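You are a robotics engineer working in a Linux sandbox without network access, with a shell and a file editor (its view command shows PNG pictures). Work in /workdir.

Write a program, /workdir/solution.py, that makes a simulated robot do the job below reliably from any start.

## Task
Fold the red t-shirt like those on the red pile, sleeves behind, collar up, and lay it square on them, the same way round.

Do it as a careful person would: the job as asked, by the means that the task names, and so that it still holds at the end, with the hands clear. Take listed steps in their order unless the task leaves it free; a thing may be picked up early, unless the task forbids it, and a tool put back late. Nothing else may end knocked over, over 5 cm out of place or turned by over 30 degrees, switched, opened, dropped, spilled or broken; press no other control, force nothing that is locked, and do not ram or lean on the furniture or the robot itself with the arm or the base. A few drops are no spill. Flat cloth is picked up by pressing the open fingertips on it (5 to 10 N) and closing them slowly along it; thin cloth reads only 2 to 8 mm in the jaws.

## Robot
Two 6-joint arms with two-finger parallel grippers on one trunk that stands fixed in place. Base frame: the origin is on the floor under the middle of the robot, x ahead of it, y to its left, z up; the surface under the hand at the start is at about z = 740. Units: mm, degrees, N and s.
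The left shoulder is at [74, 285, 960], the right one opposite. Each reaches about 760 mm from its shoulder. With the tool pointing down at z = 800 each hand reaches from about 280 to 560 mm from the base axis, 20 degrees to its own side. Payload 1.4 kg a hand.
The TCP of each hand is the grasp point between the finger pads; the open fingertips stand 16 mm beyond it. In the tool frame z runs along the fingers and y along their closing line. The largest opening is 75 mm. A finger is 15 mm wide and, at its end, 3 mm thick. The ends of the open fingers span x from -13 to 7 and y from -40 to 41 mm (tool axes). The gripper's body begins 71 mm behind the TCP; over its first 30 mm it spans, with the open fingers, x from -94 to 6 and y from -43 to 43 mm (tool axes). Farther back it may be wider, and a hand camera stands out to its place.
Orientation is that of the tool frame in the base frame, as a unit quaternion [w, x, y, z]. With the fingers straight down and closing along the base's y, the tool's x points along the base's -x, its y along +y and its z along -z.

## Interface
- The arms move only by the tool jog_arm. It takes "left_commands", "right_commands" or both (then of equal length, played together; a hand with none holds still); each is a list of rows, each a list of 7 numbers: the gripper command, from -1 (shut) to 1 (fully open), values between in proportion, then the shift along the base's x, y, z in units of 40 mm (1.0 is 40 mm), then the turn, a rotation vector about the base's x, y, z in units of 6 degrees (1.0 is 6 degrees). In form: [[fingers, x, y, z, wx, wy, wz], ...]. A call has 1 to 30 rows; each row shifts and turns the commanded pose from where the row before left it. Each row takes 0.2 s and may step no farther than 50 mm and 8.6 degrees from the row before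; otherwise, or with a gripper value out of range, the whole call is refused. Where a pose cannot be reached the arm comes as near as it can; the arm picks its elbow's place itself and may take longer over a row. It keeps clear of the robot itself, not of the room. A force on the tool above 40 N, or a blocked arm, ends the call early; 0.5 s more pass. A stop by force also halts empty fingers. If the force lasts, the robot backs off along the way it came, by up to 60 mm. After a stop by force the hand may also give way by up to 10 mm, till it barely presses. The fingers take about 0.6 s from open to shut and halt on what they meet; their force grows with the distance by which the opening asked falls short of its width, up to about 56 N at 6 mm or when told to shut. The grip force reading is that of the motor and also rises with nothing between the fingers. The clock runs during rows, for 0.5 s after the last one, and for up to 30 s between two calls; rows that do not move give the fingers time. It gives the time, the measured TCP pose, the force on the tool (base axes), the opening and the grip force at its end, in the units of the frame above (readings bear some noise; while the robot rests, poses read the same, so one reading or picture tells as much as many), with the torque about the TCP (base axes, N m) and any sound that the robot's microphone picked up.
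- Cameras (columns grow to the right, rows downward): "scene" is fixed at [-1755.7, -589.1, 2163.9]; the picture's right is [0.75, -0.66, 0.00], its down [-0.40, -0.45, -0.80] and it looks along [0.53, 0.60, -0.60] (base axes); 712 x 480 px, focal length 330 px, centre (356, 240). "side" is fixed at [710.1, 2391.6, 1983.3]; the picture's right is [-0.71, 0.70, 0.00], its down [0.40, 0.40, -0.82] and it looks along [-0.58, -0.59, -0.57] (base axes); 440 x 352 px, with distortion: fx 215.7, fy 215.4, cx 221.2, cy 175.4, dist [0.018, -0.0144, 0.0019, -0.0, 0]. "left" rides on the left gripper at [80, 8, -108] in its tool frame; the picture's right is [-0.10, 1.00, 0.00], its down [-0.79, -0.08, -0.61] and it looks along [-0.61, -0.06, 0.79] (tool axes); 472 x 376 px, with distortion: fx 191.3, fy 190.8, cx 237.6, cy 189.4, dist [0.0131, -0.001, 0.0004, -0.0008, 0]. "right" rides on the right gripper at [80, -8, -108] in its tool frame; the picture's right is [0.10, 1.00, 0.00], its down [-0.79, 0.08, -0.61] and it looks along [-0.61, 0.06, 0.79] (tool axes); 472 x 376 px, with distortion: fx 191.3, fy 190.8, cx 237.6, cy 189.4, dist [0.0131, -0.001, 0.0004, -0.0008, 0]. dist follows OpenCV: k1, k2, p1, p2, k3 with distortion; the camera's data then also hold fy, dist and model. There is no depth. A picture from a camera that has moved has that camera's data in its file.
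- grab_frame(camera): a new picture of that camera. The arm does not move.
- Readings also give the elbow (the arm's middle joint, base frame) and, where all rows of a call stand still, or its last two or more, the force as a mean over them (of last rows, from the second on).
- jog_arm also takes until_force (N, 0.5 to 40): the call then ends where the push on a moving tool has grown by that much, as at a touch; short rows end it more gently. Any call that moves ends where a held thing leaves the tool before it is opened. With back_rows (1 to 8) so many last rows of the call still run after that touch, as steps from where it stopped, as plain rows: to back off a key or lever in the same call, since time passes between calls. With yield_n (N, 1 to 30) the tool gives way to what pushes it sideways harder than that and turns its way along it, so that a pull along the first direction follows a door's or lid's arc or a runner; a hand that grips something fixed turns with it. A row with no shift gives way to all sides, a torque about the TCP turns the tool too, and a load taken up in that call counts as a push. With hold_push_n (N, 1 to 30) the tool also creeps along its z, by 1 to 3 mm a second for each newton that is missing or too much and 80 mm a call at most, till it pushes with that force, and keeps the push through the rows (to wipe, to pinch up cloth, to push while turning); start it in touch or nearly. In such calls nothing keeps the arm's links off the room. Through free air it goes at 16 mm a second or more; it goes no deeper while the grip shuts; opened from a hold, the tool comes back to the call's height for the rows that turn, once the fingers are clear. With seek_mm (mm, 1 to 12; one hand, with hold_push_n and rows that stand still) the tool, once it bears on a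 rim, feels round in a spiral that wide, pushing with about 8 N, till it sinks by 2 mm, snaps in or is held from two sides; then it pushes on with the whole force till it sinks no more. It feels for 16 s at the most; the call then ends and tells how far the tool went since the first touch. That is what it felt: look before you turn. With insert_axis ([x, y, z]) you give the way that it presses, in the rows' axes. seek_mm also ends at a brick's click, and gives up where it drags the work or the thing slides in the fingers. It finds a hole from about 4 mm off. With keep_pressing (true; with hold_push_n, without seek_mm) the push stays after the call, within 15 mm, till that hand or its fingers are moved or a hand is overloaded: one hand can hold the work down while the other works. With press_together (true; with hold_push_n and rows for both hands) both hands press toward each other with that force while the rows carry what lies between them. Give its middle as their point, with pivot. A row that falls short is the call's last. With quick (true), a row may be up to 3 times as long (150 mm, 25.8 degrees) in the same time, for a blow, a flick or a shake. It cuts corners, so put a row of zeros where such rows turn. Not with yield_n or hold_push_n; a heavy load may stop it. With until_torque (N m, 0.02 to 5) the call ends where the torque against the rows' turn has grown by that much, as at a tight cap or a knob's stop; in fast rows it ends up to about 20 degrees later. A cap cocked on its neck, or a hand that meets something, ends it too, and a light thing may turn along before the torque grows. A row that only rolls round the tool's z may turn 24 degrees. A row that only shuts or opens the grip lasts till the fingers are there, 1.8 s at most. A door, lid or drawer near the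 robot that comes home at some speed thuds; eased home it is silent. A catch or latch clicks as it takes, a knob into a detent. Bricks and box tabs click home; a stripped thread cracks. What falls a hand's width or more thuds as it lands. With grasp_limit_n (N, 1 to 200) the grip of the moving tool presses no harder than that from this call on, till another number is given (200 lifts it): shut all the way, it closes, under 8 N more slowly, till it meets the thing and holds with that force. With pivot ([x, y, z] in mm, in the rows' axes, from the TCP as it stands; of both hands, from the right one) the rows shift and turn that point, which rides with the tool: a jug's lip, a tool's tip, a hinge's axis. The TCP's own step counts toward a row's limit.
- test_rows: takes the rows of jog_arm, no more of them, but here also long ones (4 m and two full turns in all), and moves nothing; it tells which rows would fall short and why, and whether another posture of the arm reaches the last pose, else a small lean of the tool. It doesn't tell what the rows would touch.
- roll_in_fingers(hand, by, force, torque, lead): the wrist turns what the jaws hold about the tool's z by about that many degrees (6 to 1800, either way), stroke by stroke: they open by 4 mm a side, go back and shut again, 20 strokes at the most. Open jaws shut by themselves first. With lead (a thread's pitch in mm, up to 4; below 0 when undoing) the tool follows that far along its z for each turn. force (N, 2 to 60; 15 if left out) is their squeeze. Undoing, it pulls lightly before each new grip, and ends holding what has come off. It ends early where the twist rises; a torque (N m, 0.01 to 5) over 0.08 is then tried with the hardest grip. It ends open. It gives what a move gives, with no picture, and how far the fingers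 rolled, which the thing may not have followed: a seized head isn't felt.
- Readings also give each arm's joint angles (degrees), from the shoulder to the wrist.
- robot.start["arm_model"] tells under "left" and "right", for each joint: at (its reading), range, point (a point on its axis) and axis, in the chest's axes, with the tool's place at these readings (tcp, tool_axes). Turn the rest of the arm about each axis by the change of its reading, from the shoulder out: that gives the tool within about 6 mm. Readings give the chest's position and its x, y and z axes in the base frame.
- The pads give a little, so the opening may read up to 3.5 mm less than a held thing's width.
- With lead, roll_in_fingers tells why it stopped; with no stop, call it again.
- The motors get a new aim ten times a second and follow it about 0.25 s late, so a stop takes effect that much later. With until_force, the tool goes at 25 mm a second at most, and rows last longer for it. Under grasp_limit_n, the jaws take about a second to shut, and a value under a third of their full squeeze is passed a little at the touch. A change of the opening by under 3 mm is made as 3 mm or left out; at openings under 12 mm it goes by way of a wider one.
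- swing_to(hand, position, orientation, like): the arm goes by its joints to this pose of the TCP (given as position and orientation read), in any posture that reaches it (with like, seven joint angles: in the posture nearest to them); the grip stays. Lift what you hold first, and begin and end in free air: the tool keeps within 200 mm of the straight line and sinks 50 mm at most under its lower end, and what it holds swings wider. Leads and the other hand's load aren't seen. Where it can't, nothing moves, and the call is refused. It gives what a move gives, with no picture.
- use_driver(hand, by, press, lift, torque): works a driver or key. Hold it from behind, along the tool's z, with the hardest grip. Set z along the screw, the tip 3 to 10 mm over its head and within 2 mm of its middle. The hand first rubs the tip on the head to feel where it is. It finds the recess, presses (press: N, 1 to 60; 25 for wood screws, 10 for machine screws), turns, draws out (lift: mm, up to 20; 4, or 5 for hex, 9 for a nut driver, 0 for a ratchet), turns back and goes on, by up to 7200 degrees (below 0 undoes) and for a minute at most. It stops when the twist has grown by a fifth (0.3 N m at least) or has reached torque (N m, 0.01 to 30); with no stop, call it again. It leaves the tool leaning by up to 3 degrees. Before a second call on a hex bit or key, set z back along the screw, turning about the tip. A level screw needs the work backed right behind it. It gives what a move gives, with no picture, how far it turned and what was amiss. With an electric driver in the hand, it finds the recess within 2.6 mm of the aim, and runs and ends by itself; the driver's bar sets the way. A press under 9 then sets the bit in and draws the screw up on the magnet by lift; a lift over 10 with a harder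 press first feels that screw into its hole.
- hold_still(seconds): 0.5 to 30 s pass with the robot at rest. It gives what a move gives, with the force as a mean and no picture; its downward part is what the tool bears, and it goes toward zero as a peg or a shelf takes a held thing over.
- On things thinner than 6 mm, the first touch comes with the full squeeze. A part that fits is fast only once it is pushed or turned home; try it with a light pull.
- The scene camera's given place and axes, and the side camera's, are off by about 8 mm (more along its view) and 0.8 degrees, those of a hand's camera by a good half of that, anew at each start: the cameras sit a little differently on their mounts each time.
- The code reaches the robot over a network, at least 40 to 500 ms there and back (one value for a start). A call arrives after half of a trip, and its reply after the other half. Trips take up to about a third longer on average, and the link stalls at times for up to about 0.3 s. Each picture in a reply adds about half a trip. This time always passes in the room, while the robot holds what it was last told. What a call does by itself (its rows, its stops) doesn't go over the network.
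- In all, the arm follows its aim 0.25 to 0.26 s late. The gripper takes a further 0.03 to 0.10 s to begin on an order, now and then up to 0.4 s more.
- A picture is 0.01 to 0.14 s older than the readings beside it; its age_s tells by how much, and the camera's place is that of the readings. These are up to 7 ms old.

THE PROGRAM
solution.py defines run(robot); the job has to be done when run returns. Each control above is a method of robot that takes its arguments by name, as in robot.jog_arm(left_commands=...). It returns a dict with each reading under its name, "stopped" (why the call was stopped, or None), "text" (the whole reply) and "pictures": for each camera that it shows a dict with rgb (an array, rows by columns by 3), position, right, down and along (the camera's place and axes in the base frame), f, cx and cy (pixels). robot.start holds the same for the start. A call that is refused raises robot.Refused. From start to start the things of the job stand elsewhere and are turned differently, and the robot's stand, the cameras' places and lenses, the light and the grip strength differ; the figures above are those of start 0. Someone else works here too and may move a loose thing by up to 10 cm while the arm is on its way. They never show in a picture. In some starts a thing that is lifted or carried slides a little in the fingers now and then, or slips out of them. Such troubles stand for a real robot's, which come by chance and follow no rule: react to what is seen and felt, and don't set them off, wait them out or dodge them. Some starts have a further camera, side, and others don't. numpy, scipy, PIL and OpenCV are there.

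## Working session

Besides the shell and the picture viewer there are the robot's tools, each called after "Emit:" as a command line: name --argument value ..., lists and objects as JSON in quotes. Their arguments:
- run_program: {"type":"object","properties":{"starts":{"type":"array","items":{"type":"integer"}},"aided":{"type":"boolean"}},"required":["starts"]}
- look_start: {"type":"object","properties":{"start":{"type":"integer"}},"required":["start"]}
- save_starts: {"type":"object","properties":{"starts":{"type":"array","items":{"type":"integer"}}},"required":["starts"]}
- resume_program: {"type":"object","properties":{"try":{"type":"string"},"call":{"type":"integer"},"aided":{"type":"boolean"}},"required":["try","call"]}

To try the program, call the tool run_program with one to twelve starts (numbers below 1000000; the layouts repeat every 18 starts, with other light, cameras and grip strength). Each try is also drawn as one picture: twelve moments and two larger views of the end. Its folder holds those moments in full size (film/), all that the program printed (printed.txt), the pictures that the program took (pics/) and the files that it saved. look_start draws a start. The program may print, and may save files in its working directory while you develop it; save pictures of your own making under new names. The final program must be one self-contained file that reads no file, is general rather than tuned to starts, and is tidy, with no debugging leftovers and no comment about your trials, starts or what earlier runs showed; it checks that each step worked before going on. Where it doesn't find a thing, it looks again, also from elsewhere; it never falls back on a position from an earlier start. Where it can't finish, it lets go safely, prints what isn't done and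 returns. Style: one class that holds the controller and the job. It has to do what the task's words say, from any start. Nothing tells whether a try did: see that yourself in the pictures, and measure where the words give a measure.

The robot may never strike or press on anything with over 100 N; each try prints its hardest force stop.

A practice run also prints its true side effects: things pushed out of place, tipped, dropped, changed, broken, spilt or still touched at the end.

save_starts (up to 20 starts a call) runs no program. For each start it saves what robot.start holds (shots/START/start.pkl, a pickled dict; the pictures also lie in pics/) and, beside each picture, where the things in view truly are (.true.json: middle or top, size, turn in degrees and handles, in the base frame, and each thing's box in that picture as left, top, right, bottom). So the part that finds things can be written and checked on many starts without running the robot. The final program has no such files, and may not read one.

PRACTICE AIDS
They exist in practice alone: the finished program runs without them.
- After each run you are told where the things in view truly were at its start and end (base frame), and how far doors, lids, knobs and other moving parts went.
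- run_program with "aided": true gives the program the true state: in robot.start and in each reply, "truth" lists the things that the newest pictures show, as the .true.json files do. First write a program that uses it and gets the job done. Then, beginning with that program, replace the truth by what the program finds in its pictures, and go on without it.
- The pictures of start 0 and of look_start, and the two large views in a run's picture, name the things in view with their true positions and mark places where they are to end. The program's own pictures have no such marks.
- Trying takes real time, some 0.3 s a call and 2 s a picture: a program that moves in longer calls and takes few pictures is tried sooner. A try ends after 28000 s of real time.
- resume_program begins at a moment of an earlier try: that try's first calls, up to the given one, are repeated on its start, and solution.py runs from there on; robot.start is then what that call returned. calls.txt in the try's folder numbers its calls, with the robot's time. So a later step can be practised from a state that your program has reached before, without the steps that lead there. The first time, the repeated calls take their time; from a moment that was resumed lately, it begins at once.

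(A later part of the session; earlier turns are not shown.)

```bash
cd /workdir/src; cat d_job.py
```

```text
    # ---- spreading the shirt and folding its hem under

    def spread_out(self, heap, y):
        """Hang the shirt up by its hem's corners and lay it face up around this y, the hem toward the robot."""
        found = hem_corners(heap)
        if not found:
            raise RuntimeError("the corners of the hem are not to be seen")
        (tip, hem, seam), (corner, other_hem, other_seam) = found
        yaws = vec(heading_of(seam) + 90, heading_of(other_hem) - 90)
        poses = {"left": self.pinch_pose("left", at_height(tip + 10 * hem + 25 * seam, TABLE), yaws[0])}
        for inward, most_lean in ((11, 36), (25, 39), (35, 42), (45, 45), (52, 48)):
            poses["right"] = self.pinch_pose("right", at_height(corner + 22 * other_hem + inward * other_seam, TABLE), yaws[1], most_lean)
            if poses["right"]:
                break
        self.hover(poses, 38, (heap, TABLE + 4))
        held = self.pinch(poses)
        shear = 71 - inward         # the left hand holds this much farther down the shirt than the right one
        drop = np.array([-shear * UP, 0 * UP])
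        self.move(self.both(held + [[0, -20, 150], [-40, -40, 150]], yaws + [20, 0]), self.both(bar(vec(430, y, 1050), 350), (60, 10)),
                  self.both(bar(vec(400, y, 1440), 390) + drop, (80, 0), 90))
        width = self.stretch()
        self.move(*[self.both(bar(vec(x, y, z), width) + drop, (80, 0), 100, pace=30)
                    for x, z in ((520, 1430), (620, 1405), (670, 1350), (700, 1230 + shear))], {"rows": 2})
        ends = bar(vec(285, y, TABLE + 15), width) - [[0, 0, 0], [shear, 0, 0]]
        self.move(*self.laying(ends, vec(-1, 0, 0), (430, 430 + shear), (80, 0))[1:])
        self.let_go()

    def fold_hem(self, shirt):
        """Lift the shirt by its seams below the print and draw it down onto the table, so that the hem trails under."""
        along, left = axes_of(self.TWIST)
        middle = at_height(shirt["print"].mean(0), TABLE)
        middle += (print_start(shirt, along) - self.D - middle @ along) * along
        low, high = extent(shirt, middle, left)
        poses = {hand: self.pinch_pose(hand, middle + offset * left, 90) for hand, offset in zip(HANDS, (high - 16, low + 16))}
        self.hover(poses, 40, (shirt, TABLE + 5))
        held = self.pinch(poses)
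        width = max(np.linalg.norm(held[0] - held[1]), 395)
        self.move(self.both(held + 160 * UP, (90, 90)), self.both(bar(vec(540, SHIRT_Y - 40, 1150), width), (80, 90)))
        ends = bar(vec(286, SHIRT_Y, TABLE + 12), self.stretch(), WORK_HEADING)
        path = self.HEM
        stops = [self.both(ends + ahead * axes_of(WORK_HEADING)[0] + height * UP, (80, 90), pace=30 if ahead > 20 else 18)
                 for ahead, height in path]
        self.move(stops[0], {"rows": 4}, *stops[1:])
        self.let_go()

    # ---- sliding the pile

    def find_pile(self, y, top):
        """Measure the pile near this y. Its left side may touch the shirt, so its print tells where its middle line is."""
        shape = self.survey(y, top, (-np.inf, y + 200))
        pile = {**rectangle(shape, y + 90), "shape": shape, "top": top}
        if top == PILE_TOP and len(shape["print"]):
            left = axes_of(pile["heading"])[1]
            pile["foot"] += (at_height(shape["print"].mean(0), 0) - pile["foot"]) @ left * left
        if abs(pile["foot"][1] - y) > 200 or not 290 < pile["length"] < 430:
            raise RuntimeError("the pile is not to be seen where it should stand")
        self.pile = pile

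    def pushing_poses(self, contacts, side):
        """Poses with the fingertips leading, low against the pile's side at these (point, heading), and the fingers' gap."""
        options = [(ahead, lead) for ahead in range(0, 49, 4) for lead in ([5, 2, -1, -4] if side > 0 else [5, 12, 20])]
        for ahead, lead in sorted(options, key=lambda option: option[0] + (4 if side > 0 else 1.5) * abs(option[1] - 5)):
            gap, poses = np.clip(8 / np.sin(np.radians(ahead + 0.1)), 14, 64), []
            for point, heading in contacts:
                along, left = axes_of(heading)
                axes = rotation(np.radians(side * lead) * along) @ rotation(-np.radians(ahead) * left) @ tool_axes(heading - 90 * side)
                lowest = min((axes @ [x, y * (gap / 2 + 3), 0])[2] for x in (-13, 7) for y in (-1, 1))
                poses.append((at_height(point - 7 * axes[:, 0], TABLE - lowest), axes))
            if all(self.reaches("right", *pose, 0.03 if side > 0 else 0.2) for pose in (poses[1], poses[-2])):
                return poses, gap
        return None

    def push(self, travel, turn, clearance):
        """Slide the pile's middle by the travel (mostly sideways) and turn it; False if the fingers come down on it."""
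        along, left = axes_of(self.pile["heading"] + turn / 2)
        side = np.sign(travel @ left)

        def contact(share, distance):
            heading = self.pile["heading"] + share * turn
            forward_axis, left_axis = axes_of(heading)
            return middle_of(self.pile) + share * travel + offset * forward_axis - side * distance * left_axis, heading

        for _ in range(8):
            offset = np.clip((125 ** 2 * np.radians(turn) * side - 140 * travel @ along) / abs(travel @ left), -100, 100)
            found = self.pushing_poses([contact(0, clearance), contact(0, 160), *[contact(share, 132) for share in (0.08, 0.3, 0.6, 1)],
                                        contact(1, 165)], side)
            if found:
                break
            travel = travel + 0.12 * abs(travel @ left) * along
        else:
            raise RuntimeError("the right hand cannot reach the side of the pile")
        (first, *strokes, last), gap = [{"right": pose} for pose in found[0]], found[1]
        self.move(self.shifted(first, 120 * UP, gap=gap), self.shifted(first, 50 * UP), {**first, "pace": 20}, {"rows": 1})
        if self.lag("right")[2] > 11:
            self.move(self.shifted(first, 120 * UP))
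            return False
        # A far-stretched arm rises as it pushes. Pressed on the table, the fingertips stay at the lowest shirt.
        press, level = 4 + (side > 0) * 16 * np.hypot(*first["right"][1][:2, 2]), np.inf
        for stroke in strokes:
            self.move(self.shifted(stroke, -press * UP, pace=20))
            height = self.fingertips("right")[0][2]
            level = min(level, height)
            press = min(press + max(0, height - level - 3), 28)
        self.move({**last, "pace": 20}, self.shifted(last, 120 * UP))
        return True

    def move_pile(self, goal):
        """Push the pile, stroke by stroke and with a look after each, to the goal (a foot and a heading)."""
        clearance = 190
        for _ in range(8):
            along, left = axes_of(self.pile["heading"])
            travel = middle_of(goal) - middle_of(self.pile)
            sideways = abs(travel @ left)
            if sideways < 20:
                return
            share = 1 / np.ceil(sideways / 170)
            travel = share * (travel @ left * left + np.clip(1.3 * travel @ along, -0.5 * sideways, 0.5 * sideways) * along)
            turn = np.clip(share * (goal["heading"] - self.pile["heading"]), -sideways / 8, sideways / 8)
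            if not self.push(travel, turn, clearance):
                clearance, travel = clearance + 25, 0 * UP
            self.find_pile(self.pile["foot"][1] + travel[1], self.pile["top"])
        raise RuntimeError("the pile does not go where it is pushed")

    # ---- folding the sides under, onto the pile

    def pinch_side(self, shirt):
        """Take the halved shirt where its right side is to fold; give how far from its near edge the left hand holds."""
        box = rectangle(shirt)
        along, left = axes_of(box["heading"])
        chest, tips = at_height(shirt["print"].mean(0), TABLE), collar_tips(shirt, along, left)
        heading = box["heading"] if tips is None else heading_of(tips.mean(0) - chest[:2])
        axis, across = axes_of(heading)

        def at_edge(aside):
            point = chest - aside * across
            return point - (point - box["foot"]) @ along / (axis @ along) * axis

        near = at_edge(self.INNER[0] + self.GAP[0] / 2) + self.NEAR * axis
        far = at_edge(0) + self.FAR * axis - (self.INNER[1] + self.GAP[1] / 2) * across
        poses = {"right": self.pinch_pose("right", far, heading)}
        self.move({"left": self.view_pose("left", 280, 330, 950)})
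        self.hover(poses, self.GAP[1], (shirt, TABLE + 10))
        held = self.pinch(poses, 4)[0]
        self.move({"right": (held + 12 * UP, tool_axes(heading + 25, 36, 60)), "pace": 10})
        poses = {"left": self.pinch_pose("left", near, heading + 5)}
        self.hover(poses, self.GAP[0])
        return (self.pinch(poses)[0] - at_edge(0)) @ axis

    def fold_onto_pile(self, inset):
        """Let the hanging shirt down on the pile, first leftward, then back to the right: each side trails under."""
        heading, foot = self.pile["heading"], at_height(self.pile["foot"], PILE_TOP + 6)
        along, left = axes_of(heading)
        held = np.array([self.fingertips(hand)[0] for hand in HANDS])
        span = np.linalg.norm(held[1] - held[0])

        def line(aside, height, twist=0, share=0):
            middle = foot + (inset + self.SHIFT + span / 2 + self.SWING * height) * along + aside * left + height * UP
            inward = unit(share * left - (1 - share) * UP)
            return bar(middle, span + pull, heading - twist + 90) + np.outer([0, self.STAGGER], inward)

        def low(aside, height, twist=0, share=0):
            ends = line(aside, height, twist, share)
            axes = rotation(np.radians(share * self.TILT) * along) @ tool_axes(heading, 20 - 8 * share)
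            return {"left": self.pose("left", ends[0], heading + 5, 45), "right": (ends[1], axes), "pace": 25 if height > 80 else 15}

        yaws, pull = (heading + 5, heading), 0
        self.move(self.both(held + [0, 20, 150], (heading + 5, heading + 25), (0, 35)), self.both(line(310, 400, 10), (heading + 5, heading + 15)),
                  self.both(line(170, 555, 16), yaws))
        span, pull = self.stretch(), self.PULL
        high = [self.both(line(*place), yaws, (lean, 0), pace=25) for *place, lean in self.HIGH]
        self.move(high[0], {"rows": 10}, *high[1:], *[low(*place) for place in self.MID], {"rows": 3})
        self.mark('reverse')
        self.move(*[low(aside, height, 0, np.clip((145 - aside) / 200, 0, 1)) for aside, height in self.PATH])
        self.mark('down')
        self.let_go(-self.SWEEP * left, 16)

    # ---- the job

    def find_things(self):
        """Calibrate, and tell the shirt from the pile that stands to its right; give the shirt."""
        cameras = self.calibrate()
        for y in (-150, 150, None):
            shirts, piles = (sorted(red_shapes(cameras, height), key=lambda shape: shape["area"][:, 1].mean())
                             for height in (TABLE + 4, PILE_TOP))
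            if len(shirts) > 1 and piles:
                self.pile = {**rectangle(piles[0]), "top": PILE_TOP}
                return shirts[-1]
            if y is None:
                raise RuntimeError("the shirt and the pile are not both to be seen")
            cameras += self.look(left=(400, y + 230, 1090, 0, 20), right=(400, y - 230, 1090, 0, 20))

    def find_shirt(self, y, height):
        return self.survey(y, height, (self.pile["foot"][1] + 150, np.inf))

    def prepare(self, shirt):
        """Take the shirt, stage by stage, until it hangs ready over the pile. Each look tells whether the step before worked."""
        y = max(90, self.pile["foot"][1] + 447 + 340 * max(0, np.sin(np.radians(self.pile["heading"]))))
        shirt = shirt or self.find_shirt(y, TABLE + 5)
        if stage_of(shirt) == "heap":
            self.spread_out(shirt, y)
            shirt = self.find_shirt(y, TABLE + 5)
        if stage_of(shirt) == "spread":
            self.fold_hem(shirt)
            shirt = self.find_shirt(SHIRT_Y, TABLE + 10)
        if stage_of(shirt) != "halved":
            raise RuntimeError("the shirt does not lie flat and face up")
        self.find_pile(self.pile["foot"][1], PILE_TOP)
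        self.home = self.home or self.pile
        self.move_pile(WORK_PLACE)
        self.fold_onto_pile(self.pinch_side(self.find_shirt(SHIRT_Y, TABLE + 10)))

    def stack_shirt(self):
        shirt = self.find_things()
        for tries_left in (3, 2, 1, 0):
            try:
                self.prepare(shirt)
                break
            except self.troubles:
                self.put_down()
                shirt = None
                if not tries_left:
                    raise
        below = {**self.home, "foot": self.pile["foot"], "heading": self.pile["heading"]}
        self.find_pile(below["foot"][1], PILE_TOP + 16)
        fault = stacking_fault(self.pile["shape"], below)
        if fault:
            raise RuntimeError(fault)

    def return_pile(self):
        for tries_left in (2, 1, 0):
            try:
                return self.home and self.move_pile(self.home)
            except self.troubles:
                self.put_down()
                if not tries_left:
                    raise
                self.find_pile(self.pile["foot"][1], self.pile["top"])

    def work(self):
        for step, goal in ((self.stack_shirt, "the shirt folded neatly on the pile"), (self.return_pile, "the pile back in its place")):
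            try:
                step()
            except self.troubles as trouble:
                print(f"Not done: {goal} ({trouble}).")
```

```bash
cd /workdir/src; cat a_geo.py b_see.py
```

```text
"""Folds a red t-shirt like those on the red pile and lays it on them.

Lengths are in mm, in the robot's base frame. Headings, yaws and leans are in degrees.
"""
import cv2
import numpy as np
from scipy import ndimage
from scipy.spatial.transform import Rotation

HANDS = ("left", "right")
UP = np.array([0.0, 0.0, 1.0])
TABLE = 740.0           # height of the table top
PILE_TOP = TABLE + 36
FINGERTIP = 16.0        # the fingertips stand this far beyond the TCP
JOINTS = [0, 1, 3, 4, 5, 6]     # the six real joints among the seven readings

# Where both hands can work: the halved shirt lies on the left, and the pile is slid up beside it.
SHIRT_Y = 240.0
WORK_HEADING = -5.0
WORK_PLACE = {"foot": np.array([290.0, -180.0, 0.0]), "heading": WORK_HEADING}


# ---------------------------------------------------------------- geometry

def vec(*values):
    return np.array(values, float)


def unit(vector):
    return vector / np.linalg.norm(vector)


def rotation(vector):
    return cv2.Rodrigues(np.asarray(vector, float))[0]


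def rotation_vector(matrix):
    return Rotation.from_matrix(matrix).as_rotvec()


def axes_of(heading):
    """The level unit vectors along a heading and to the left of it."""
    c, s = np.cos(np.radians(heading)), np.sin(np.radians(heading))
    return vec(c, s, 0), vec(-s, c, 0)


def heading_of(vector):
    return np.degrees(np.arctan2(vector[1], vector[0]))


def at_height(point, z):
    return vec(point[0], point[1], z)


def bar(middle, length, heading=0.0):
    """The ends, left one first, of a level line that lies across the heading."""
    return middle + np.outer([0.5, -0.5], length * axes_of(heading)[1])


def middle_of(pile):
    return pile["foot"] + 184 * axes_of(pile["heading"])[0]


def tool_axes(yaw, lean=0.0, toward=None):
    """Fingers down and closing across the yaw, then leant so that they point `toward`."""
    across = axes_of(yaw if toward is None else toward)[1]
    return rotation(-np.radians(lean) * across) @ rotation(np.radians(yaw) * UP) @ np.diag([-1.0, 1, -1])


# -------------------------------------------------------------- kinematics

def read_arm(start, hand):
    model = start["arm_model"][hand]
    chest, frame = np.array(start["chest position"]), np.array(start["chest axes"]).T
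    limits = np.array(model["range"])[JOINTS] + [4, -4]
    limits[2, 0] = 30       # a straighter elbow is close to singular
    axes = np.array(model["axis"])[JOINTS] @ frame.T
    return {"at": np.radians(model["at"])[JOINTS],
            "limits": np.radians(limits).T,
            "points": np.array(model["point"])[JOINTS] @ frame.T + chest,
            "axes": axes / np.linalg.norm(axes, axis=1)[:, None],
            "tcp": frame @ model["tcp"] + chest,
            "tool": Rotation.from_matrix(frame @ np.array(model["tool_axes"]).T).as_matrix()}


def forward(arm, joints):
    """The tool's place and axes, and the joints' points and axes, at these joint angles."""
    turn, shift, points, axes = np.eye(3), np.zeros(3), [], []
    for point, axis, angle in zip(arm["points"], arm["axes"], joints - arm["at"]):
        points.append(turn @ point + shift)
        axes.append(turn @ axis)
        turn = turn @ rotation(axis * angle)
        shift = points[-1] - turn @ point
    return turn @ arm["tcp"] + shift, turn @ arm["tool"], np.array(points), np.array(axes)


def inverse(arm, place, axes, joints):
    """Joint angles that reach the place, with the tool's axes as near as the limits allow."""
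    weight = 10.0
    joints = np.clip(joints, *arm["limits"])
    for _ in range(40):
        now, now_axes, points, hinges = forward(arm, joints)
        error = np.r_[place - now, weight * rotation_vector(axes @ now_axes.T)]
        jacobian = np.vstack([np.cross(hinges, now - points).T, weight * hinges.T])
        damping = 20 + 30 * np.linalg.norm(error[:3])
        free, step = np.ones(6, bool), np.zeros(6)
        for _ in range(4):
            part = jacobian[:, free]
            rest = error - jacobian[:, ~free] @ step[~free]
            step[free] = np.linalg.solve(part.T @ part + damping * np.eye(free.sum()), part.T @ rest)
            allowed = np.clip(joints + step, *arm["limits"]) - joints
            blocked, step = np.abs(allowed - step) > 1e-9, allowed
            if not blocked.any():
                break
            free &= ~blocked
        joints = joints + step * min(1, 0.4 / max(np.abs(step).max(), 1e-9))
        if np.abs(step).max() < 1e-3:
            break
    return joints


def joint_errors(arm, joints):
    """Matrix from an arm's 18 error terms (offset, sag, backlash) to its joints' errors."""
    place, axes, points, hinges = forward(arm, joints)
    links = [(1, 1.2, (points[1] + points[2]) / 2), (2, 1.0, (points[2] + points[3]) / 2),
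             (4, 0.5, points[4]), (5, 0.8, place - 110 * axes[:, 2])]
    torque = sum(0.0098 * mass * (np.cross(UP, centre - points) * hinges).sum(1) * (np.arange(6) <= last)
                 for last, mass, centre in links)
    return np.hstack([np.eye(6), np.diag(torque), np.diag(np.tanh(torque / 0.08))])


def camera_errors(arm, joints, camera):
    """Matrix from those terms and the mount's six to the turn and shift of the hand's camera."""
    _, axes, points, hinges = forward(arm, joints)
    jacobian = np.vstack([hinges.T, np.cross(hinges, camera["position"] - points).T])
    return np.hstack([jacobian @ joint_errors(arm, joints), np.kron(np.eye(2), axes)])


# ---------------------------------------------------------------- pictures

def corrected(camera, error):
    turn = rotation(error[:3])
    return {**camera, "position": camera["position"] + error[3:],
            **{name: turn @ camera[name] for name in ("right", "down", "along")}}


def sample(camera, image, points):
    """The image's values where the camera sees the points; zero outside the picture."""
    rays = (points - camera["position"]).astype("f4")
    depth = np.maximum(rays @ np.float32(camera["along"]), 1)
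    x, y = rays @ np.float32(camera["right"]) / depth, rays @ np.float32(camera["down"]) / depth
    k1, k2, p1, p2, k3 = camera.get("dist", (0, 0, 0, 0, 0))
    r2 = np.minimum(x * x + y * y, 4)
    gain = 1 + r2 * (k1 + r2 * (k2 + r2 * k3))
    column = camera["cx"] + camera["f"] * (x * gain + 2 * p1 * x * y + p2 * (r2 + 2 * x * x))
    row = camera["cy"] + camera.get("fy", camera["f"]) * (y * gain + 2 * p2 * x * y + p1 * (r2 + 2 * y * y))
    return cv2.remap(image, (column - 0.5).astype("f4"), (row - 0.5).astype("f4"), cv2.INTER_LINEAR)


def grown(mask, by):
    return cv2.dilate(mask.astype("u1"), np.ones((2 * by + 1, 2 * by + 1))) > 0


def colour_layers(rgb):
    """Per pixel: redness (0 to 1), log brightness, is bare wood, is not hidden by the robot."""
    log = np.log(rgb.astype("f4") + 6)
    smooth = cv2.GaussianBlur(log, (0, 0), 1)
    warm, yellow, bright = smooth[..., 0] - smooth[..., 1], smooth[..., 1] - smooth[..., 2], smooth.mean(2)
    red = warm > 0.55
    likely = ~red & (yellow > 0.17) & (bright > 4.3)
    if not likely.any():
        likely = np.ones_like(red)
    warm0, yellow0, bright0 = (np.median(layer[likely]) for layer in (warm, yellow, bright))
    wood = (np.abs(warm - warm0) < 0.11) & (np.abs(yellow - yellow0) < 0.15) & (bright > bright0 - 0.55)
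    rim = grown(red, 3) & (bright > bright0 - 1) & (warm > warm0 - 0.05)
    robot = grown((warm < warm0 - 0.03) & (yellow < yellow0 - 0.12) & (bright < bright0 - 0.45), 3)
    known = red | wood | rim & grown(wood, 4)
    return np.dstack([np.clip((warm - 0.3) / 0.5, 0, 1), log.mean(2), ~grown(~wood, 1), known & ~robot]).astype("f4")


def table_features(camera, layers, points, blur, grain_weight):
    """The cloth's outline and the wood's grain as one camera sees them on the table, and their weights."""
    def soften(image, sigma=blur):
        return cv2.GaussianBlur(image, (0, 0), sigma)

    rays = (points - camera["position"]).astype("f4")
    distance = np.linalg.norm(rays, axis=2)
    quality = np.clip(-rays[..., 2] / distance * (400 / distance) ** 2, 0, 1)
    cloth, table = sample(camera, layers, points + 7 * UP), sample(camera, layers, points)
    known = soften(cloth[..., 3])
    outline = soften(cloth[..., 0] * cloth[..., 3]) / (known + 1e-3)
    wood = (table[..., 2] > 0.99).astype("f4")
    shade, bare = table[..., 1] * wood, soften(wood)
    grain = soften(shade) / (bare + 1e-3) - soften(shade, 4 * blur) / (soften(wood, 4 * blur) + 1e-3)
    weights = [np.clip(5 * known - 4, 0, 1) * (0.15 if grain_weight else 1), np.clip(5 * bare - 4, 0, 1) * grain_weight]
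    return [outline / 0.12, grain / 0.012], quality * np.array(weights), rays


def fit_errors(cameras, design, spread):
    """The error terms with which all cameras agree on the table (Gauss-Newton, coarse to fine).

    design[n] takes the terms to the turn and shift of camera n; spread holds their likely sizes.
    """
    layers = [colour_layers(camera["rgb"]) for camera in cameras]
    terms, flat = np.zeros(len(spread)), np.vstack(design)
    for cell, blur, grain_weight in [(10, 24, 0)] * 3 + [(6, 12, 0)] * 3 + [(4, 6, 0.3)] * 3 + [(3, 3, 1)] * 4:
        points = np.dstack(np.broadcast_arrays(*np.ogrid[230:860:cell, -700:600:cell], TABLE))
        views = [table_features(corrected(camera, rows @ terms), layer, points, blur / cell, grain_weight)
                 for camera, layer, rows in zip(cameras, layers, design)]
        values, weights, rays = (np.array(part, "f4") for part in zip(*views))
        normal, gradient = np.zeros((len(flat), len(flat))), np.zeros(len(flat))
        for value, weight in zip(values.swapaxes(0, 1), weights.swapaxes(0, 1)):
            def mean(images):
                return (images * weight).sum(0) / (weight.sum(0) + 1e-6)

            weight /= 1 + (value - mean(value)) ** 2
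            slope_x, slope_y = (mean(slope) for slope in np.gradient(value, cell, axis=(1, 2)))
            used = ((weight > 0.02).sum(0) > 1) & (np.hypot(slope_x, slope_y) > 0.01)
            slope, residual, weighted = np.c_[slope_x[used], slope_y[used]], value - mean(value), []
            for n, ray in enumerate(rays[:, used]):
                pull = np.c_[slope, -(slope * ray[:, :2]).sum(1) / ray[:, 2]]
                jacobian, block = -np.c_[np.cross(ray, pull), pull].astype(float), slice(6 * n, 6 * n + 6)
                weighted.append(jacobian * weight[n][used][:, None])
                normal[block, block] += weighted[-1].T @ jacobian
                gradient[block] += weighted[-1].T @ residual[n][used]
            weighted = np.hstack(weighted)
            normal -= weighted.T @ (weighted / (weight.sum(0)[used][:, None] + 1e-6))
        trust = (cell / blur) ** 2 / 12
        terms -= 1.3 * np.linalg.solve(trust * flat.T @ normal @ flat + np.diag(spread ** -2.0),
                                       trust * flat.T @ gradient + terms / spread ** 2)
    return terms


# ------------------------------------------------------- shapes on the table

CELL = 2.0
GRID = np.dstack(np.broadcast_arrays(*np.ogrid[100:940:CELL, -900:760:CELL], 0.0))


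def red_map(cameras, height):
    """Which cells of the grid look red at this height; near and steep views count the most."""
    points = GRID + height * UP
    total, weight = 0, 1e-9
    for camera in cameras:
        seen = sample(camera, colour_layers(camera["rgb"]), points)
        rays = (points - camera["position"]) / 400
        quality = (rays[..., 2] ** 2 / (rays ** 2).sum(2) ** 2) ** 2 * (seen[..., 3] > 0.99)
        total, weight = total + quality * seen[..., 0], weight + quality
    return ndimage.binary_opening(cv2.GaussianBlur(total / weight, (0, 0), 0.7) > 0.5, np.ones((2, 2)))


def red_shapes(cameras, height, span=(-np.inf, np.inf)):
    """The red things of this height within this span of y, each with its outline, its area and its print.

    Things that touch are parted at the narrow place between them.
    """
    def filled(cells):
        return ndimage.binary_fill_holes(ndimage.binary_closing(cells, np.ones((13, 13))))

    red = red_map(cameras, height)
    cloth = filled(red) & filled(red_map(cameras, TABLE + 4)) & (GRID[..., 1] > span[0]) & (GRID[..., 1] < span[1])
    cores, count = ndimage.label(ndimage.distance_transform_edt(cloth) * CELL > 45)
    owner = cloth * cores[tuple(ndimage.distance_transform_edt(cores == 0, return_indices=True)[1])]
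    shapes = []
    for mask in (ndimage.binary_propagation(cores == n, mask=owner == n) for n in range(1, count + 1)):
        if mask.sum() * CELL ** 2 > 15000:
            edge = max(cv2.findContours(mask.astype("u1"), cv2.RETR_EXTERNAL, cv2.CHAIN_APPROX_NONE)[0], key=len)
            pale = ndimage.binary_erosion(mask, iterations=3) & ~red
            patches = ndimage.label(grown(pale, 5))[0] * pale
            largest = pale & (patches == np.bincount(patches[pale], minlength=1).argmax())
            shapes.append({"outline": evenly(GRID[edge[::-1, 0, 1], edge[::-1, 0, 0], :2]),
                           "area": GRID[mask][:, :2], "print": GRID[largest][:, :2]})
    return shapes


def evenly(outline):
    """A closed outline, smoothed, running anticlockwise with a point every millimetre."""
    outline = ndimage.gaussian_filter1d(outline, 1.0, axis=0, mode="wrap")
    closed = np.vstack([outline, outline[:1]])
    if (closed[:-1, 0] * closed[1:, 1] - closed[1:, 0] * closed[:-1, 1]).sum() < 0:
        closed = closed[::-1]
    along = np.r_[0, np.cumsum(np.linalg.norm(np.diff(closed, axis=0), axis=1))]
    return np.stack([np.interp(np.arange(along[-1]), along, column) for column in closed.T], 1)


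def bends(outline, span):
    """How far the outline turns at each point, judged over this span; corners that jut out are positive."""
    before, after = outline - np.roll(outline, span, 0), np.roll(outline, -span, 0) - outline
    return np.degrees(np.arctan2(before[:, 0] * after[:, 1] - before[:, 1] * after[:, 0], (before * after).sum(1)))


def corners(outline, span, least):
    """Indices of the corners that turn by at least this much."""
    bend = bends(outline, span)
    return np.flatnonzero((bend == ndimage.maximum_filter1d(bend, 2 * span - 1, mode="wrap")) & (bend > least))


def edge_from(outline, index, first, last):
    """Middle, direction (away from the index) and roughness of the outline between these offsets."""
    points = outline[(index + np.linspace(first, last, 30).astype(int)) % len(outline)]
    middle = points.mean(0)
    _, spread, directions = np.linalg.svd(points - middle)
    return middle, directions[0] * np.sign(directions[0] @ (points[-1] - points[0])), spread[1] / 30 ** 0.5


def crossing(point, direction, other, other_direction):
    return point + direction * np.linalg.solve(np.c_[direction, -other_direction], other - point)[0]


def hem_corners(shape):
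    """The hem's corners in a heap, each as (corner, way along the hem, way along the side seam).

    One forms the heap's long tip; the other is the square corner about a hem's width from it.
    """
    outline, middle = shape["outline"], shape["area"].mean(0)
    tip = outline[np.argmax(np.linalg.norm(outline - middle, axis=1))]
    found = []
    for index in corners(outline, 24, 50):
        edges = [edge_from(outline, index, 10 * way, 45 * way) for way in (1, -1)]
        hem, seam = sorted(edges, key=lambda edge: -edge[1] @ (tip - outline[index]))
        distance = np.linalg.norm(outline[index] - tip)
        if 280 < distance < 470 and abs(hem[1] @ seam[1]) < 0.6 and hem[1] @ (tip - outline[index]) > 0.8 * distance:
            found.append((hem[2] + seam[2] + abs(distance - 370) / 40, crossing(*hem[:2], *seam[:2]), hem[1], seam[1]))
    if not found:
        return None
    square = min(found, key=lambda entry: entry[0])[1:]
    outward = unit(tip - middle)
    way = np.sign(outward[0] * (square[0] - middle)[1] - outward[1] * (square[0] - middle)[0])
    near_tip = np.linalg.norm(outline - tip, axis=1) < 90
    index = np.argmax(np.where(near_tip, outline @ (outward + 0.8 * way * vec(-outward[1], outward[0])), -np.inf))
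    point, seam, _ = edge_from(outline, index, 12 * way, 90 * way)
    hem = way * vec(-seam[1], seam[0])
    end = np.percentile((outline[near_tip & ((outline - point) @ hem < 22)] - point) @ seam, 10)
    return (point + end * seam, hem, seam), square


def rectangle(shape, clear_to=np.inf):
    """Heading (judged up to this y) and middle of a folded shirt's near edge, its width and its length."""
    outline = shape["outline"]
    steps = (np.roll(outline, -10, 0) - np.roll(outline, 10, 0))[outline[:, 1] < max(clear_to, outline[:, 1].min() + 100)]
    angles = np.arctan2(steps[:, 1], steps[:, 0])
    mean = np.exp(4j * angles).mean()
    for _ in range(3):
        agrees = np.cos(4 * angles - np.angle(mean)) > 0.8
        mean = np.exp(4j * angles[agrees]).mean()
    heading = np.degrees(np.angle(mean)) / 4
    along, left = axes_of(heading)
    u, v = outline @ along[:2], outline @ left[:2]

    def sides(values, others):
        inner = np.abs(others - (others.max() + others.min()) / 2) < 0.35 * np.ptp(others)
        low = values < (values.max() + values.min()) / 2
        return np.median(values[inner & low]), np.median(values[inner & ~low])

    near, (right_side, left_side) = sides(u, v)[0], sides(v, u)
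    return {"heading": heading, "foot": near * along + (left_side + right_side) / 2 * left,
            "width": left_side - right_side, "length": u.max() - near}


def extent(shape, point, way):
    """The two places (lowest first) where the line through the point along `way` leaves the shape."""
    offsets = shape["outline"] - point[:2]
    along = offsets[np.abs(offsets @ vec(-way[1], way[0])) < 12] @ way[:2]
    return np.median(along[along < along.mean()]), np.median(along[along > along.mean()])


def collar_tips(shape, along, left):
    """The two tips of the collar, left one first, at the far end of a shirt that lies face up."""
    outline = shape["outline"]
    bend = bends(outline, 14)
    middle = shape["print"].mean(0) @ left[:2]
    tips = [i for i in corners(outline, 14, 18) if outline[i] @ along[:2] > (outline @ along[:2]).max() - 70]
    pairs = []
    for a in tips:
        for b in tips:
            span = outline[a] - outline[b]
            misfit = abs(span @ left[:2] - 138) + abs(span @ along[:2]) / 2 + abs((outline[a] + outline[b]) / 2 @ left[:2] - middle) / 2
            if misfit < 50:
                pairs.append((misfit - (bend[a] + bend[b]) / 4, a, b))
    return outline[list(min(pairs)[1:])] if pairs else None


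def print_start(shape, along):
    """Where the print begins, measured along this direction."""
    return np.percentile(shape["print"] @ along[:2], 3)


def stage_of(shape):
    """How the shirt lies: "spread" or "halved" (both face up, collar away from the robot), or in a "heap"."""
    box = rectangle(shape)
    if len(shape["print"]) * CELL ** 2 < 1200 or abs(box["heading"]) > 20:
        return "heap"
    along, left = axes_of(box["heading"])
    below_print = print_start(shape, along) - box["foot"] @ along
    low, high = extent(shape, at_height(shape["print"].mean(0), 0) - 55 * along, left)
    if min(-low, high) > 150 and 15 < below_print < 110 and 320 < box["length"] < 410:
        return "halved"
    return "spread" if min(-low, high) > 150 and 220 < below_print < 400 else "heap"


def still_there(cameras, shape, height):
    """Whether these close pictures show the shape's edge where it was."""
    outline = shape["outline"]
    steps = (np.roll(outline, -8, 0) - np.roll(outline, 8, 0))[::8]
    outward = 14 * steps[:, ::-1] * [1, -1] / np.linalg.norm(steps, axis=1)[:, None]
    points = np.insert([outline[::8] - outward, outline[::8] + outward], 2, height, axis=2)
    votes = []
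    for camera in cameras:
        inside, outside = sample(camera, colour_layers(camera["rgb"]), points)
        rays = points[1] - camera["position"]
        clear = (inside[:, 3] > 0.99) & (outside[:, 3] > 0.99) & (-rays[:, 2] > 0.55 * np.linalg.norm(rays, axis=1))
        votes += list(((inside[:, 0] > 0.5) & (outside[:, 0] < 0.5))[clear])
    return len(votes) < 10 or np.mean(votes) > 0.4


def stacking_fault(shape, pile):
    """What is amiss with the shirt that lies on top in this shape, given the pile as it was before; else None."""
    axes = np.array(axes_of(pile["heading"]))[:, :2].T
    ahead, aside = ((shape["outline"] - pile["foot"][:2]) @ axes).T
    if len(shape["print"]) * CELL ** 2 < 1200:
        return "it does not lie face up"
    if abs(((shape["print"].mean(0) - pile["foot"][:2]) @ axes)[1]) > 25:
        return "it does not lie in the middle of the pile"
    if max(np.abs(aside).max() - pile["width"] / 2, -ahead.min(), ahead.max() - pile["length"]) > 30:
        return "it sticks out over the pile"
    return None
```

```bash
cd /workdir/src; cat c_ctl.py; cat fake.py rep.sh ev.py
```

```text
# ------------------------------------------------------ controller and job

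class ShirtFolder:
    """Moves both hands, measures what the hand cameras see, and does the job step by step."""

    def __init__(self, robot):
        self.robot, self.state = robot, robot.start
        self.troubles = (RuntimeError, robot.Refused)
        self.arms = {hand: read_arm(robot.start, hand) for hand in HANDS}
        self.errors = {hand: np.zeros(24) for hand in HANDS}
        self.gaps = {hand: self.state[f"{hand}_gripper_width"] for hand in HANDS}
        self.holding, self.sent, self.aims = (), {}, {}
        self.home = self.pile = None        # where the pile belongs, and where it was last seen
        self.start_from_readings()

    # ---- readings

    def joints(self, hand):
        return np.radians(self.state[f"{hand}_joint angles"])[JOINTS]

    def joint_error(self, hand, joints):
        return joint_errors(self.arms[hand], joints) @ self.errors[hand][:18]

    def start_from_readings(self):
        for hand in HANDS:
            turn = Rotation.from_quat(np.roll(self.state[f"{hand}_orientation"], -1))
            self.sent[hand] = np.array(self.state[f"{hand}_position"]), turn.as_matrix()
            self.aims[hand] = self.joints(hand) + self.joint_error(hand, self.joints(hand))

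    def fingertips(self, hand, joints=None):
        """Where the fingertips are at these true joint angles (left out: now), and the tool's axes."""
        if joints is None:
            joints = self.joints(hand) + self.joint_error(hand, self.joints(hand))
        place, axes = forward(self.arms[hand], joints)[:2]
        return place + FINGERTIP * axes[:, 2], axes

    def aimed(self, hand):
        return self.fingertips(hand, self.aims[hand])

    def lag(self, hand):
        return np.array(self.state[f"{hand}_position"]) - self.sent[hand][0]

    def has_cloth(self, hand, least=0.5):
        return least < self.state[f"{hand}_gripper_width"] < 15

    # ---- poses

    def solve(self, hand, point, axes, joints=None):
        if joints is None:
            joints = np.radians([-self.bearing(hand, point), 20, 90, 50, 90, 0])
        return inverse(self.arms[hand], point - FINGERTIP * axes[:, 2], axes, joints)

    def reaches(self, hand, point, axes, slack=0.03):
        got, got_axes = self.fingertips(hand, self.solve(hand, point, axes))
        return np.linalg.norm(got - point) < 1 and np.linalg.norm(rotation_vector(got_axes @ axes.T)) < slack

    def bearing(self, hand, point):
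        return heading_of(point - self.arms[hand]["points"][0])

    def pose(self, hand, point, yaw, least_lean=0):
        """A pose with the fingertips at the point, leant away from the shoulder as little as it takes."""
        point = np.asarray(point, float)
        for lean in range(least_lean, 126, 5):
            axes = tool_axes(yaw, lean, self.bearing(hand, point))
            if self.reaches(hand, point, axes):
                break
        return point, axes

    def pinch_pose(self, hand, point, yaw, most_lean=48):
        """A pose with both fingertips on the surface at the point, as near to upright and to the yaw as it can be.

        Pressed down, the fingertips slide a little away from the shoulder. Leant further, the camera would touch.
        """
        bearing = self.bearing(hand, point)
        options = [(lean, share * (bearing - yaw)) for lean in range(0, most_lean + 1, 3) for share in (0, 0.15, 0.3, 0.5, 0.75, 1)]
        for lean, swing in sorted(options, key=lambda option: option[0] + abs(option[1])):
            tip, axes = point - 5 * axes_of(bearing)[0] + 7 * np.sin(np.radians(lean)) * UP, tool_axes(yaw + swing, lean)
            if self.reaches(hand, tip - 15 * UP, axes) and self.reaches(hand, tip + 12 * UP, axes):
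                return tip, axes
        return None

    # ---- motion

    def plan(self, stop, hands):
        """Rows of true joint angles and finger gaps that lead from the last aim to a stop."""
        pace, begin = stop.get("pace", 45), {hand: self.aimed(hand) for hand in hands}
        goal, count = dict(begin), stop.get("rows", 1)
        for hand in set(hands) & set(stop):
            goal[hand] = self.fingertips(hand, self.solve(hand, *stop[hand]))
        shifts = {hand: (goal[hand][0] - begin[hand][0], rotation_vector(goal[hand][1] @ begin[hand][1].T)) for hand in hands}
        for shift, turn in shifts.values():
            count = max(count, int(np.ceil(max(np.linalg.norm(shift) / pace, np.degrees(np.linalg.norm(turn)) / 7.5))))
        rows = [{} for _ in range(count)]
        for hand, (shift, turn) in shifts.items():
            wanted = np.broadcast_to(stop.get("gap", self.gaps[hand]), 2)[HANDS.index(hand)]
            gaps = np.linspace(self.gaps[hand], wanted if hand in stop else self.gaps[hand], count + 1)
            for n, row in enumerate(rows, 1):
                if hand in stop:
                    self.aims[hand] = self.solve(hand, begin[hand][0] + shift * n / count,
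                                                 rotation(turn * n / count) @ begin[hand][1], self.aims[hand])
                row[hand] = self.aims[hand], gaps[n]
            self.gaps[hand] = gaps[-1]
        return rows

    def commands(self, row):
        """The jog_arm rows (mostly one) that take the commanded poses to a planned row."""
        steps = {}
        for hand, (joints, gap) in row.items():
            place, axes = forward(self.arms[hand], joints - self.joint_error(hand, joints))[:2]
            turn = np.degrees(rotation_vector(axes @ self.sent[hand][1].T))
            steps[hand], self.sent[hand] = (gap / 37.5 - 1, place - self.sent[hand][0], turn), (place, axes)
        count = 1 + int(max(max(np.linalg.norm(shift) / 49.5, np.linalg.norm(turn) / 8.5) for _, shift, turn in steps.values()))
        return [{hand: [min(grip, 1.0), *(shift / 40 / count), *(turn / 6 / count)]
                 for hand, (grip, shift, turn) in steps.items()}] * count

    def jog(self, rows):
        self.state = self.robot.jog_arm(**{f"{hand}_commands": [row[hand] for row in rows] for hand in rows[0]})

    def move(self, *stops, tries=3):
        """Go through the stops: dicts with a pose per hand and, if wanted, a finger gap, a pace and a least row count."""
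        hands = [hand for hand in HANDS if any(hand in stop for stop in stops)] or HANDS
        track = [(number, row, command) for number, stop in enumerate(stops)
                 for row in self.plan(stop, hands) for command in self.commands(row)]
        for first in range(0, len(track), 30):
            part = track[first:first + 30]
            self.jog([command for _, _, command in part])
            cut_short = self.state["stopped"] or "out of reach" in self.state["text"]
            dropped = [hand for hand in self.holding if not self.has_cloth(hand)]
            if not cut_short and not dropped:
                continue
            self.start_from_readings()
            number, row, _ = min(part, key=lambda entry: sum(
                np.linalg.norm(self.fingertips(hand, joints)[0] - self.aimed(hand)[0])
                + abs(gap - self.state[f"{hand}_gripper_width"]) for hand, (joints, gap) in entry[1].items()))
            self.gaps.update({hand: gap for hand, (_, gap) in row.items()})
            if dropped:
                raise RuntimeError(f"the shirt slipped out of the {dropped[0]} hand")
            if tries == 0:
                raise RuntimeError(f"the arms were stopped: {self.state['stopped'] or 'out of reach'}")
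            rest = stops[number + (not self.state["stopped"]):]
            return self.move(*rest, tries=tries - 1) if rest else None

    def both(self, points, yaws, least_lean=0, **options):
        """A stop for both hands."""
        leans = np.broadcast_to(least_lean, 2)
        return {**{hand: self.pose(hand, *wanted) for hand, *wanted in zip(HANDS, points, yaws, leans)}, **options}

    def shifted(self, poses, by, **options):
        return {**{hand: (point + by, axes) for hand, (point, axes) in poses.items()}, **options}

    # ---- looking

    def picture(self, hand):
        camera = self.robot.grab_frame(camera=hand)["pictures"][hand]
        return corrected(camera, camera_errors(self.arms[hand], self.joints(hand), camera) @ self.errors[hand])

    def view_pose(self, hand, x, y, z=1050, yaw=0, lean=8):
        return vec(x, y, z), tool_axes(yaw, lean, self.bearing(hand, vec(x, y, z)) if yaw else 0)

    def look(self, **places):
        """Pictures from above the table, with the hands at these (x, y)."""
        self.move({**{hand: self.view_pose(hand, *place) for hand, place in places.items()}, "gap": 8})
        return [self.picture(hand) for hand in places]

    def survey(self, y, height, span=(-np.inf, np.inf)):
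        """The red shape nearest to this y, from views of the nearer hand; if it sees none, from other places too."""
        hand, other = HANDS if y > 0 else HANDS[::-1]
        side, cameras = np.sign(y), []
        self.move({other: self.view_pose(other, 260, -side * 330, 1000)})
        for spread, reach in ((120, 408), (260, 470)):
            places = [(255, side * np.clip(abs(y) + shift, 60, 540), 1030, 0, 3) for shift in (spread, -spread)]
            cameras += [self.look(**{hand: place})[0] for place in places + [(reach, y, 1090, 0, 28)]]
            shapes = red_shapes(cameras, height, span)
            if shapes:
                return min(shapes, key=lambda shape: abs(shape["area"][:, 1].mean() - y))
        raise RuntimeError("no red cloth is to be seen where it should lie")

    def calibrate(self):
        """Find the joints' and the camera mounts' errors from views of the table; give those views."""
        views = [((282, 280), (282, -120)),
                 ((408, 280, 1096, 0, 28), (408, -120, 1096, 0, 28)),
                 ((520, 200, 865, -12, 15), (520, -200, 865, 12, 15)),
                 ((400, 200, 964, 80, 5), (400, -200, 964, -80, 5)),
                 ((400, 380, 844, -90, 0), (400, -200, 844, 90, 0)),
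                 ((282, 130), (282, -400))]
        cameras, design = [], np.zeros((2 * len(views), 6, 48 + 12 * len(views)))
        for left, right in views:
            for side, camera in enumerate(self.look(left=left, right=right)):
                n, hand = len(cameras), HANDS[side]
                design[n, :, 24 * side:24 * side + 24] = camera_errors(self.arms[hand], self.joints(hand), camera)
                design[n, :, 48 + 6 * n:54 + 6 * n] = np.eye(6)
                cameras.append(camera)
        offsets, sag, backlash = [1.2, 0.7, 0.7, 1.5, 1.2, 2], [0.01, 0.05, 0.1, 0.5, 0.5, 0.5], [0.01, 0.1, 0.1, 0.4, 0.4, 0.4]
        per_arm = np.r_[np.radians(offsets + sag + backlash + [0.3] * 3), [2.5] * 3]
        per_picture = np.r_[np.radians([0.15] * 3), [1.0] * 3]
        terms = fit_errors(cameras, design, np.r_[np.tile(per_arm, 2), np.tile(per_picture, len(cameras))])
        for side, hand in enumerate(HANDS):
            self.errors[hand] = terms[24 * side:24 * side + 24]
            self.aims[hand] = self.aims[hand] + self.joint_error(hand, self.aims[hand])
        return [corrected(camera, rows @ terms) for camera, rows in zip(cameras, design)]

    # ---- handling cloth

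    def hover(self, poses, gap, *expected):
        """Bring the open fingers over these poses, and see that each (shape, height) still lies where it was."""
        if not all(poses.values()):
            raise RuntimeError("the hands cannot reach the cloth")
        self.move(self.shifted(poses, 70 * UP, gap=gap))
        cameras = [self.picture(hand) for hand in HANDS if expected]
        if not all(still_there(cameras, *thing) for thing in expected):
            raise RuntimeError("the cloth has been moved")

    def pinch(self, poses, least=0.5):
        """Press the open fingertips on the cloth and close them slowly; give the points that they hold.

        Fingers that catch nothing, or less than the least thickness, spread the cloth again and press harder.
        """
        gaps, trying = [self.gaps[hand] for hand in HANDS], poses
        for depth in (15, 21, 27):
            rows = int(max(gaps[HANDS.index(hand)] for hand in trying) / 6.5)
            if depth == 15:
                self.move(self.shifted(poses, 12 * UP, pace=35), self.shifted(poses, -12 * UP, rows=2))
            else:
                self.move(self.shifted(trying, -12 * UP, gap=gaps, rows=rows), {"rows": 2})
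            self.move(self.shifted(trying, (2 - depth) * UP), self.shifted(trying, -depth * UP, gap=0, rows=rows), {"rows": 2})
            trying = {hand: pose for hand, pose in poses.items() if not self.has_cloth(hand, least)}
            if not trying:
                break
        if not all(self.has_cloth(hand) for hand in poses):
            raise RuntimeError("the fingers did not get hold of the cloth")
        self.holding += tuple(poses)
        return np.array([self.fingertips(hand)[0] for hand in poses])

    def stretch(self):
        """Draw the hands apart until the cloth between them is taut; give their level distance."""
        poses = {hand: self.aimed(hand) for hand in HANDS}
        way = unit(at_height(poses["left"][0] - poses["right"][0], 0))
        for extra in range(6, 50, 6):
            self.move({hand: (point + sign * extra * way, axes) for sign, (hand, (point, axes)) in zip((1, -1), poses.items())})
            if (self.lag("left") - self.lag("right")) @ way < -11:
                break
        return (self.fingertips("left")[0] - self.fingertips("right")[0]) @ way

    def laying(self, ends, way, lengths, yaws, least_lean=0):
        """Stops that lay hanging cloth of these lengths flat while the hands travel this way to the end points."""
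        stops = []
        for share in (0, 0.15, 0.35, 0.6, 0.8, 0.93, 1):
            points = [end - (1 - share) * length * way + length * (1 - share ** 1.15) ** (1 / 1.15) * UP
                      for end, length in zip(ends, lengths)]
            stops.append(self.both(points, yaws, least_lean, pace=30 if share < 0.9 else 18))
        return stops

    def let_go(self, sweep=0 * UP, gap=24):
        """Open the fingers, slide them off the cloth by the sweep and draw them back."""
        poses, self.holding = {hand: self.aimed(hand) for hand in HANDS}, ()
        back = [{hand: (point + sweep + by * (UP - axes[:, 2]) / 2, axes) for hand, (point, axes) in poses.items()} for by in (0, 30, 110)]
        self.move({**poses, "gap": gap}, {"rows": 2}, {**back[0], "pace": 10}, {**back[1], "pace": 20}, back[2])

    def put_down(self):
        """After a mishap: lay what a hand still holds on the table, open the fingers and lift them clear."""
        self.start_from_readings()
        self.holding = ()
        for hand in HANDS:
            point = self.aimed(hand)[0]
            if self.has_cloth(hand) and self.gaps[hand] == 0 and point[2] > TABLE + 100:
                side = 1 if hand == "left" else -1
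                ends = np.array([vec(400, 330, TABLE + 20), vec(400, -20, TABLE + 20)])
                self.move(self.both(ends + [0, 0, 560], (0, 0)), self.both(ends + [120, -40 * side, 300], (0, 0), pace=30),
                          self.both(ends, (0, 0), pace=30))
        self.let_go()
# offline dry run: follows the rows exactly, fakes the shapes and reports clearances
import sys,pickle,json,glob,os
os.environ['S']=sys.argv[1]
G={}; exec(open('/workdir/solution.py').read(),G); globals().update({k:v for k,v in G.items() if k not in('__name__','print')})
A=np.array
def segd(p,q,r,s):
    t=np.linspace(0,1,9)[:,None]; a=p+(q-p)*t; b=r+(s-r)*t
    return np.linalg.norm(a[:,None]-b[None],axis=2).min()
def caps(arm,q):
    p,R,P,Ax=forward(arm,q)
    return [(P[0],P[1],45),(P[1],P[2],42),(P[2],P[3],42),(P[3],p+R@A([-44,0,-150]),45),(p+R@A([-44,0,-150]),p+R@A([-44,0,-85]),50),(p+R@A([-30,0,-70]),p,22),(p+R@A([0,0,-130]),p+R@A([80,0,-115]),28)]
def clear(arms,q):
    c={h:caps(arms[h],q[h]) for h in HANDS}
    aa,i,j=min((segd(a,b,u,v)-r-t+(18 if 6 in (i,j) else 0),i,j) for i,(a,b,r) in enumerate(c['left']) for j,(u,v,t) in enumerate(c['right']))
    N='base upper fore wrist body finger cam'.split()
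    if aa<38: print('     tight',round(aa),N[i],N[j],*[I(forward(arms[h],q[h])[0])+I([np.degrees(np.arccos(-forward(arms[h],q[h])[1][2,2]))]) for h in HANDS])
    bd=1e9;tb=1e9
    for h in HANDS:
        for a,b,r in c[h][2:]:
            P=a+(b-a)*np.linspace(0,1,5)[:,None]
            bd=min(bd,np.linalg.norm(P-np.clip(P,[-100,-420,830],[110,420,900]),axis=1).min()-r)
        for a,b,r in (c[h][4],c[h][6]): tb=min(tb,min(a[2],b[2])-r-740)
    return aa,bd,tb
class Fake:
    def __init__(s,n):
        s.start=pickle.load(open(f'/workdir/shots/{n}/start.pkl','rb')); s.L=dict(s.start); s.t=0
        s.arms={h:read_arm(s.start,h) for h in HANDS}; s.q={h:s.arms[h]['at'] for h in HANDS}; s.T={}
        for f in glob.glob(f'/workdir/shots/{n}/pics/*.true.json')+glob.glob(f'/workdir/shots/{n%18+18}/pics/*.true.json'):
            for t in json.load(open(f))['things']: s.T[(t['name'][0],t['centre'][2]>760 and 'neck' not in t)]=t
    def jog_arm(s,**kw):
        L=s.L=dict(s.L); worst=A([1e9]*3); n=len(kw.get('left_commands',kw.get('right_commands'))); assert n<=30; dq=0
        for i in range(n):
            for h in HANDS:
                if h+'_commands' not in kw: continue
                r=A(kw[h+'_commands'][i]); assert np.linalg.norm(r[1:4])*40<=50 and np.linalg.norm(r[4:])*6<=8.6 and abs(r[0])<=1,r
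                p=A(L[h+'_position'])+40*r[1:4]; R=rotation(np.radians(6*r[4:]))@Rotation.from_quat(np.roll(L[h+'_orientation'],-1)).as_matrix()
                L[h+'_position']=list(p); L[h+'_orientation']=list(np.roll(Rotation.from_matrix(R).as_quat(),1)); L[h+'_gripper_width']=max(5,round((r[0]+1)*37.5,1))
                q=inverse(s.arms[h],p,R,s.q[h]); dq=max(dq,np.abs(q-s.q[h]).max()); s.q[h]=q; L[h+'_joint angles']=list(np.insert(np.degrees(q),2,0))
            worst=np.minimum(worst,clear(s.arms,s.q))
        s.t+=n*.2+.5; L['time']=round(s.t,1); L['text']=''
        if n>1 and (os.environ.get('V') or worst[0]<45 or worst[1]<25 or dq>.3): print(f'[{n}: arm {worst[0]:.0f} body {worst[1]:.0f} table {worst[2]:.0f} dq {np.degrees(dq):.0f}]',*[I(L[h+'_position']) for h in HANDS])
        return L
def poly(P,prt=None):
    P=A(P,float); o=evenly(np.vstack([np.linspace(a,b,int(np.linalg.norm(a-b)/2)+1,endpoint=False) for a,b in zip(P,np.roll(P,-1,0))]))
    m=np.zeros(GRID.shape[:2],'u1'); cv2.fillPoly(m,[((P-GRID[0,0,:2])/CELL)[:,::-1].astype('i4')],1)
    return {'outline':o,'area':GRID[m>0][:,:2],'print':A([prt])+A([(a,b) for a in (-50,0,50) for b in range(-50,50)]+[(a,b) for a in range(-50,50) for b in (-50,50)]) if prt is not None else np.zeros((0,2))}
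def placed(foot,h,P,prt=113): u,v=axes_of(h); return poly([(foot+a*u+b*v)[:2] for a,b in P],(foot+prt*u)[:2])
PILE=[(0,-136),(318,-136),(328,-82),(342,-69),(328,-40),(328,40),(342,69),(328,82),(318,136),(0,136)]
HALF=[(0,-222),(290,-222),(335,-82),(350,-69),(335,-40),(335,40),(350,69),(335,82),(290,222),(0,222)]
def scene(f):
    t=f.T.get(('f',True),{'centre':[370,-538,769],'yaw':-91}); h=t['yaw']+90; k=A(f.T[('r',False)]['own_corners'])[:,:2]
    s=unit(k[1]-k[0]); n=A([s[1],-s[0]]); R=lambda a,b:k[0]+a*s+b*n
    return [at_height(t['centre'],0)-182*axes_of(h)[0],h],poly([R(0,0),R(180,25),R(370,0),R(380,70),R(500,60),R(540,330),R(470,330),R(-15,60)])
if __name__=='__main__':
    exec(open('fake_cfg.py').read())
for d in /workdir/runs/$1*; do echo == ${d##*/}; grep -h "MISH\|Error\|Not done" $d/log.txt; grep -h "halved" $d/log.txt | tail -1 | cut -c1-175; sed -n '/saved pushed/,/saved laid/p' $d/log.txt | grep "axis\|^#" | sed -n '1p;3p;4p' | cut -c1-120; grep -B1 "== hang" $d/log.txt | tail -2 | head -1; grep -h "LAY" $d/log.txt; grep -h "^   REL" $d/log.txt | sed -n '1p;$p'; done
from zoom import *
from last import after
def one(r):
    p=after(r,'laid'); cams,z,o,T=pickle.load(open(p,'rb'))
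    st=pickle.load(open(r+'/state_laid.pkl','rb')); pl=st['pile']
    pic=Pic(cams,797,(220,700),(-400,20),1.0)
    al,le=axes_of(pl['heading'])
    pic.line([pl['foot']+a*al+b*le for a,b in ((0,-143),(372,-143),(372,143),(0,143))],(255,255,255),True)
    t=T.get(('f',True))
    if t:
        al,le=axes_of(t['yaw']+90); pic.line([t['centre']+a*al+b*le for a,b in ((-186,-143),(186,-143),(186,143),(-186,143))],(0,255,0),True)
        s=T[('r',False)]; pic.dot(s['neck'],(255,255,0))
        for c in s['corners']: pic.dot(c,(0,255,0),2)
    ce=at_height(o['area'].mean(0),z)
    return np.vstack([pic.im,persp(cams[0],ce,420,fov=480)[60:380],persp(cams[1],ce,420,fov=480)[60:380]])
runs=[r for a in sys.argv[1:] for r in sorted(glob.glob(f'/workdir/runs/{a}*')) if os.path.exists(r+'/state_laid.pkl')]
sheet([one(r) for r in runs],min(4,len(runs)),'/workdir/v/a.png',[r[14:] for r in runs])
```

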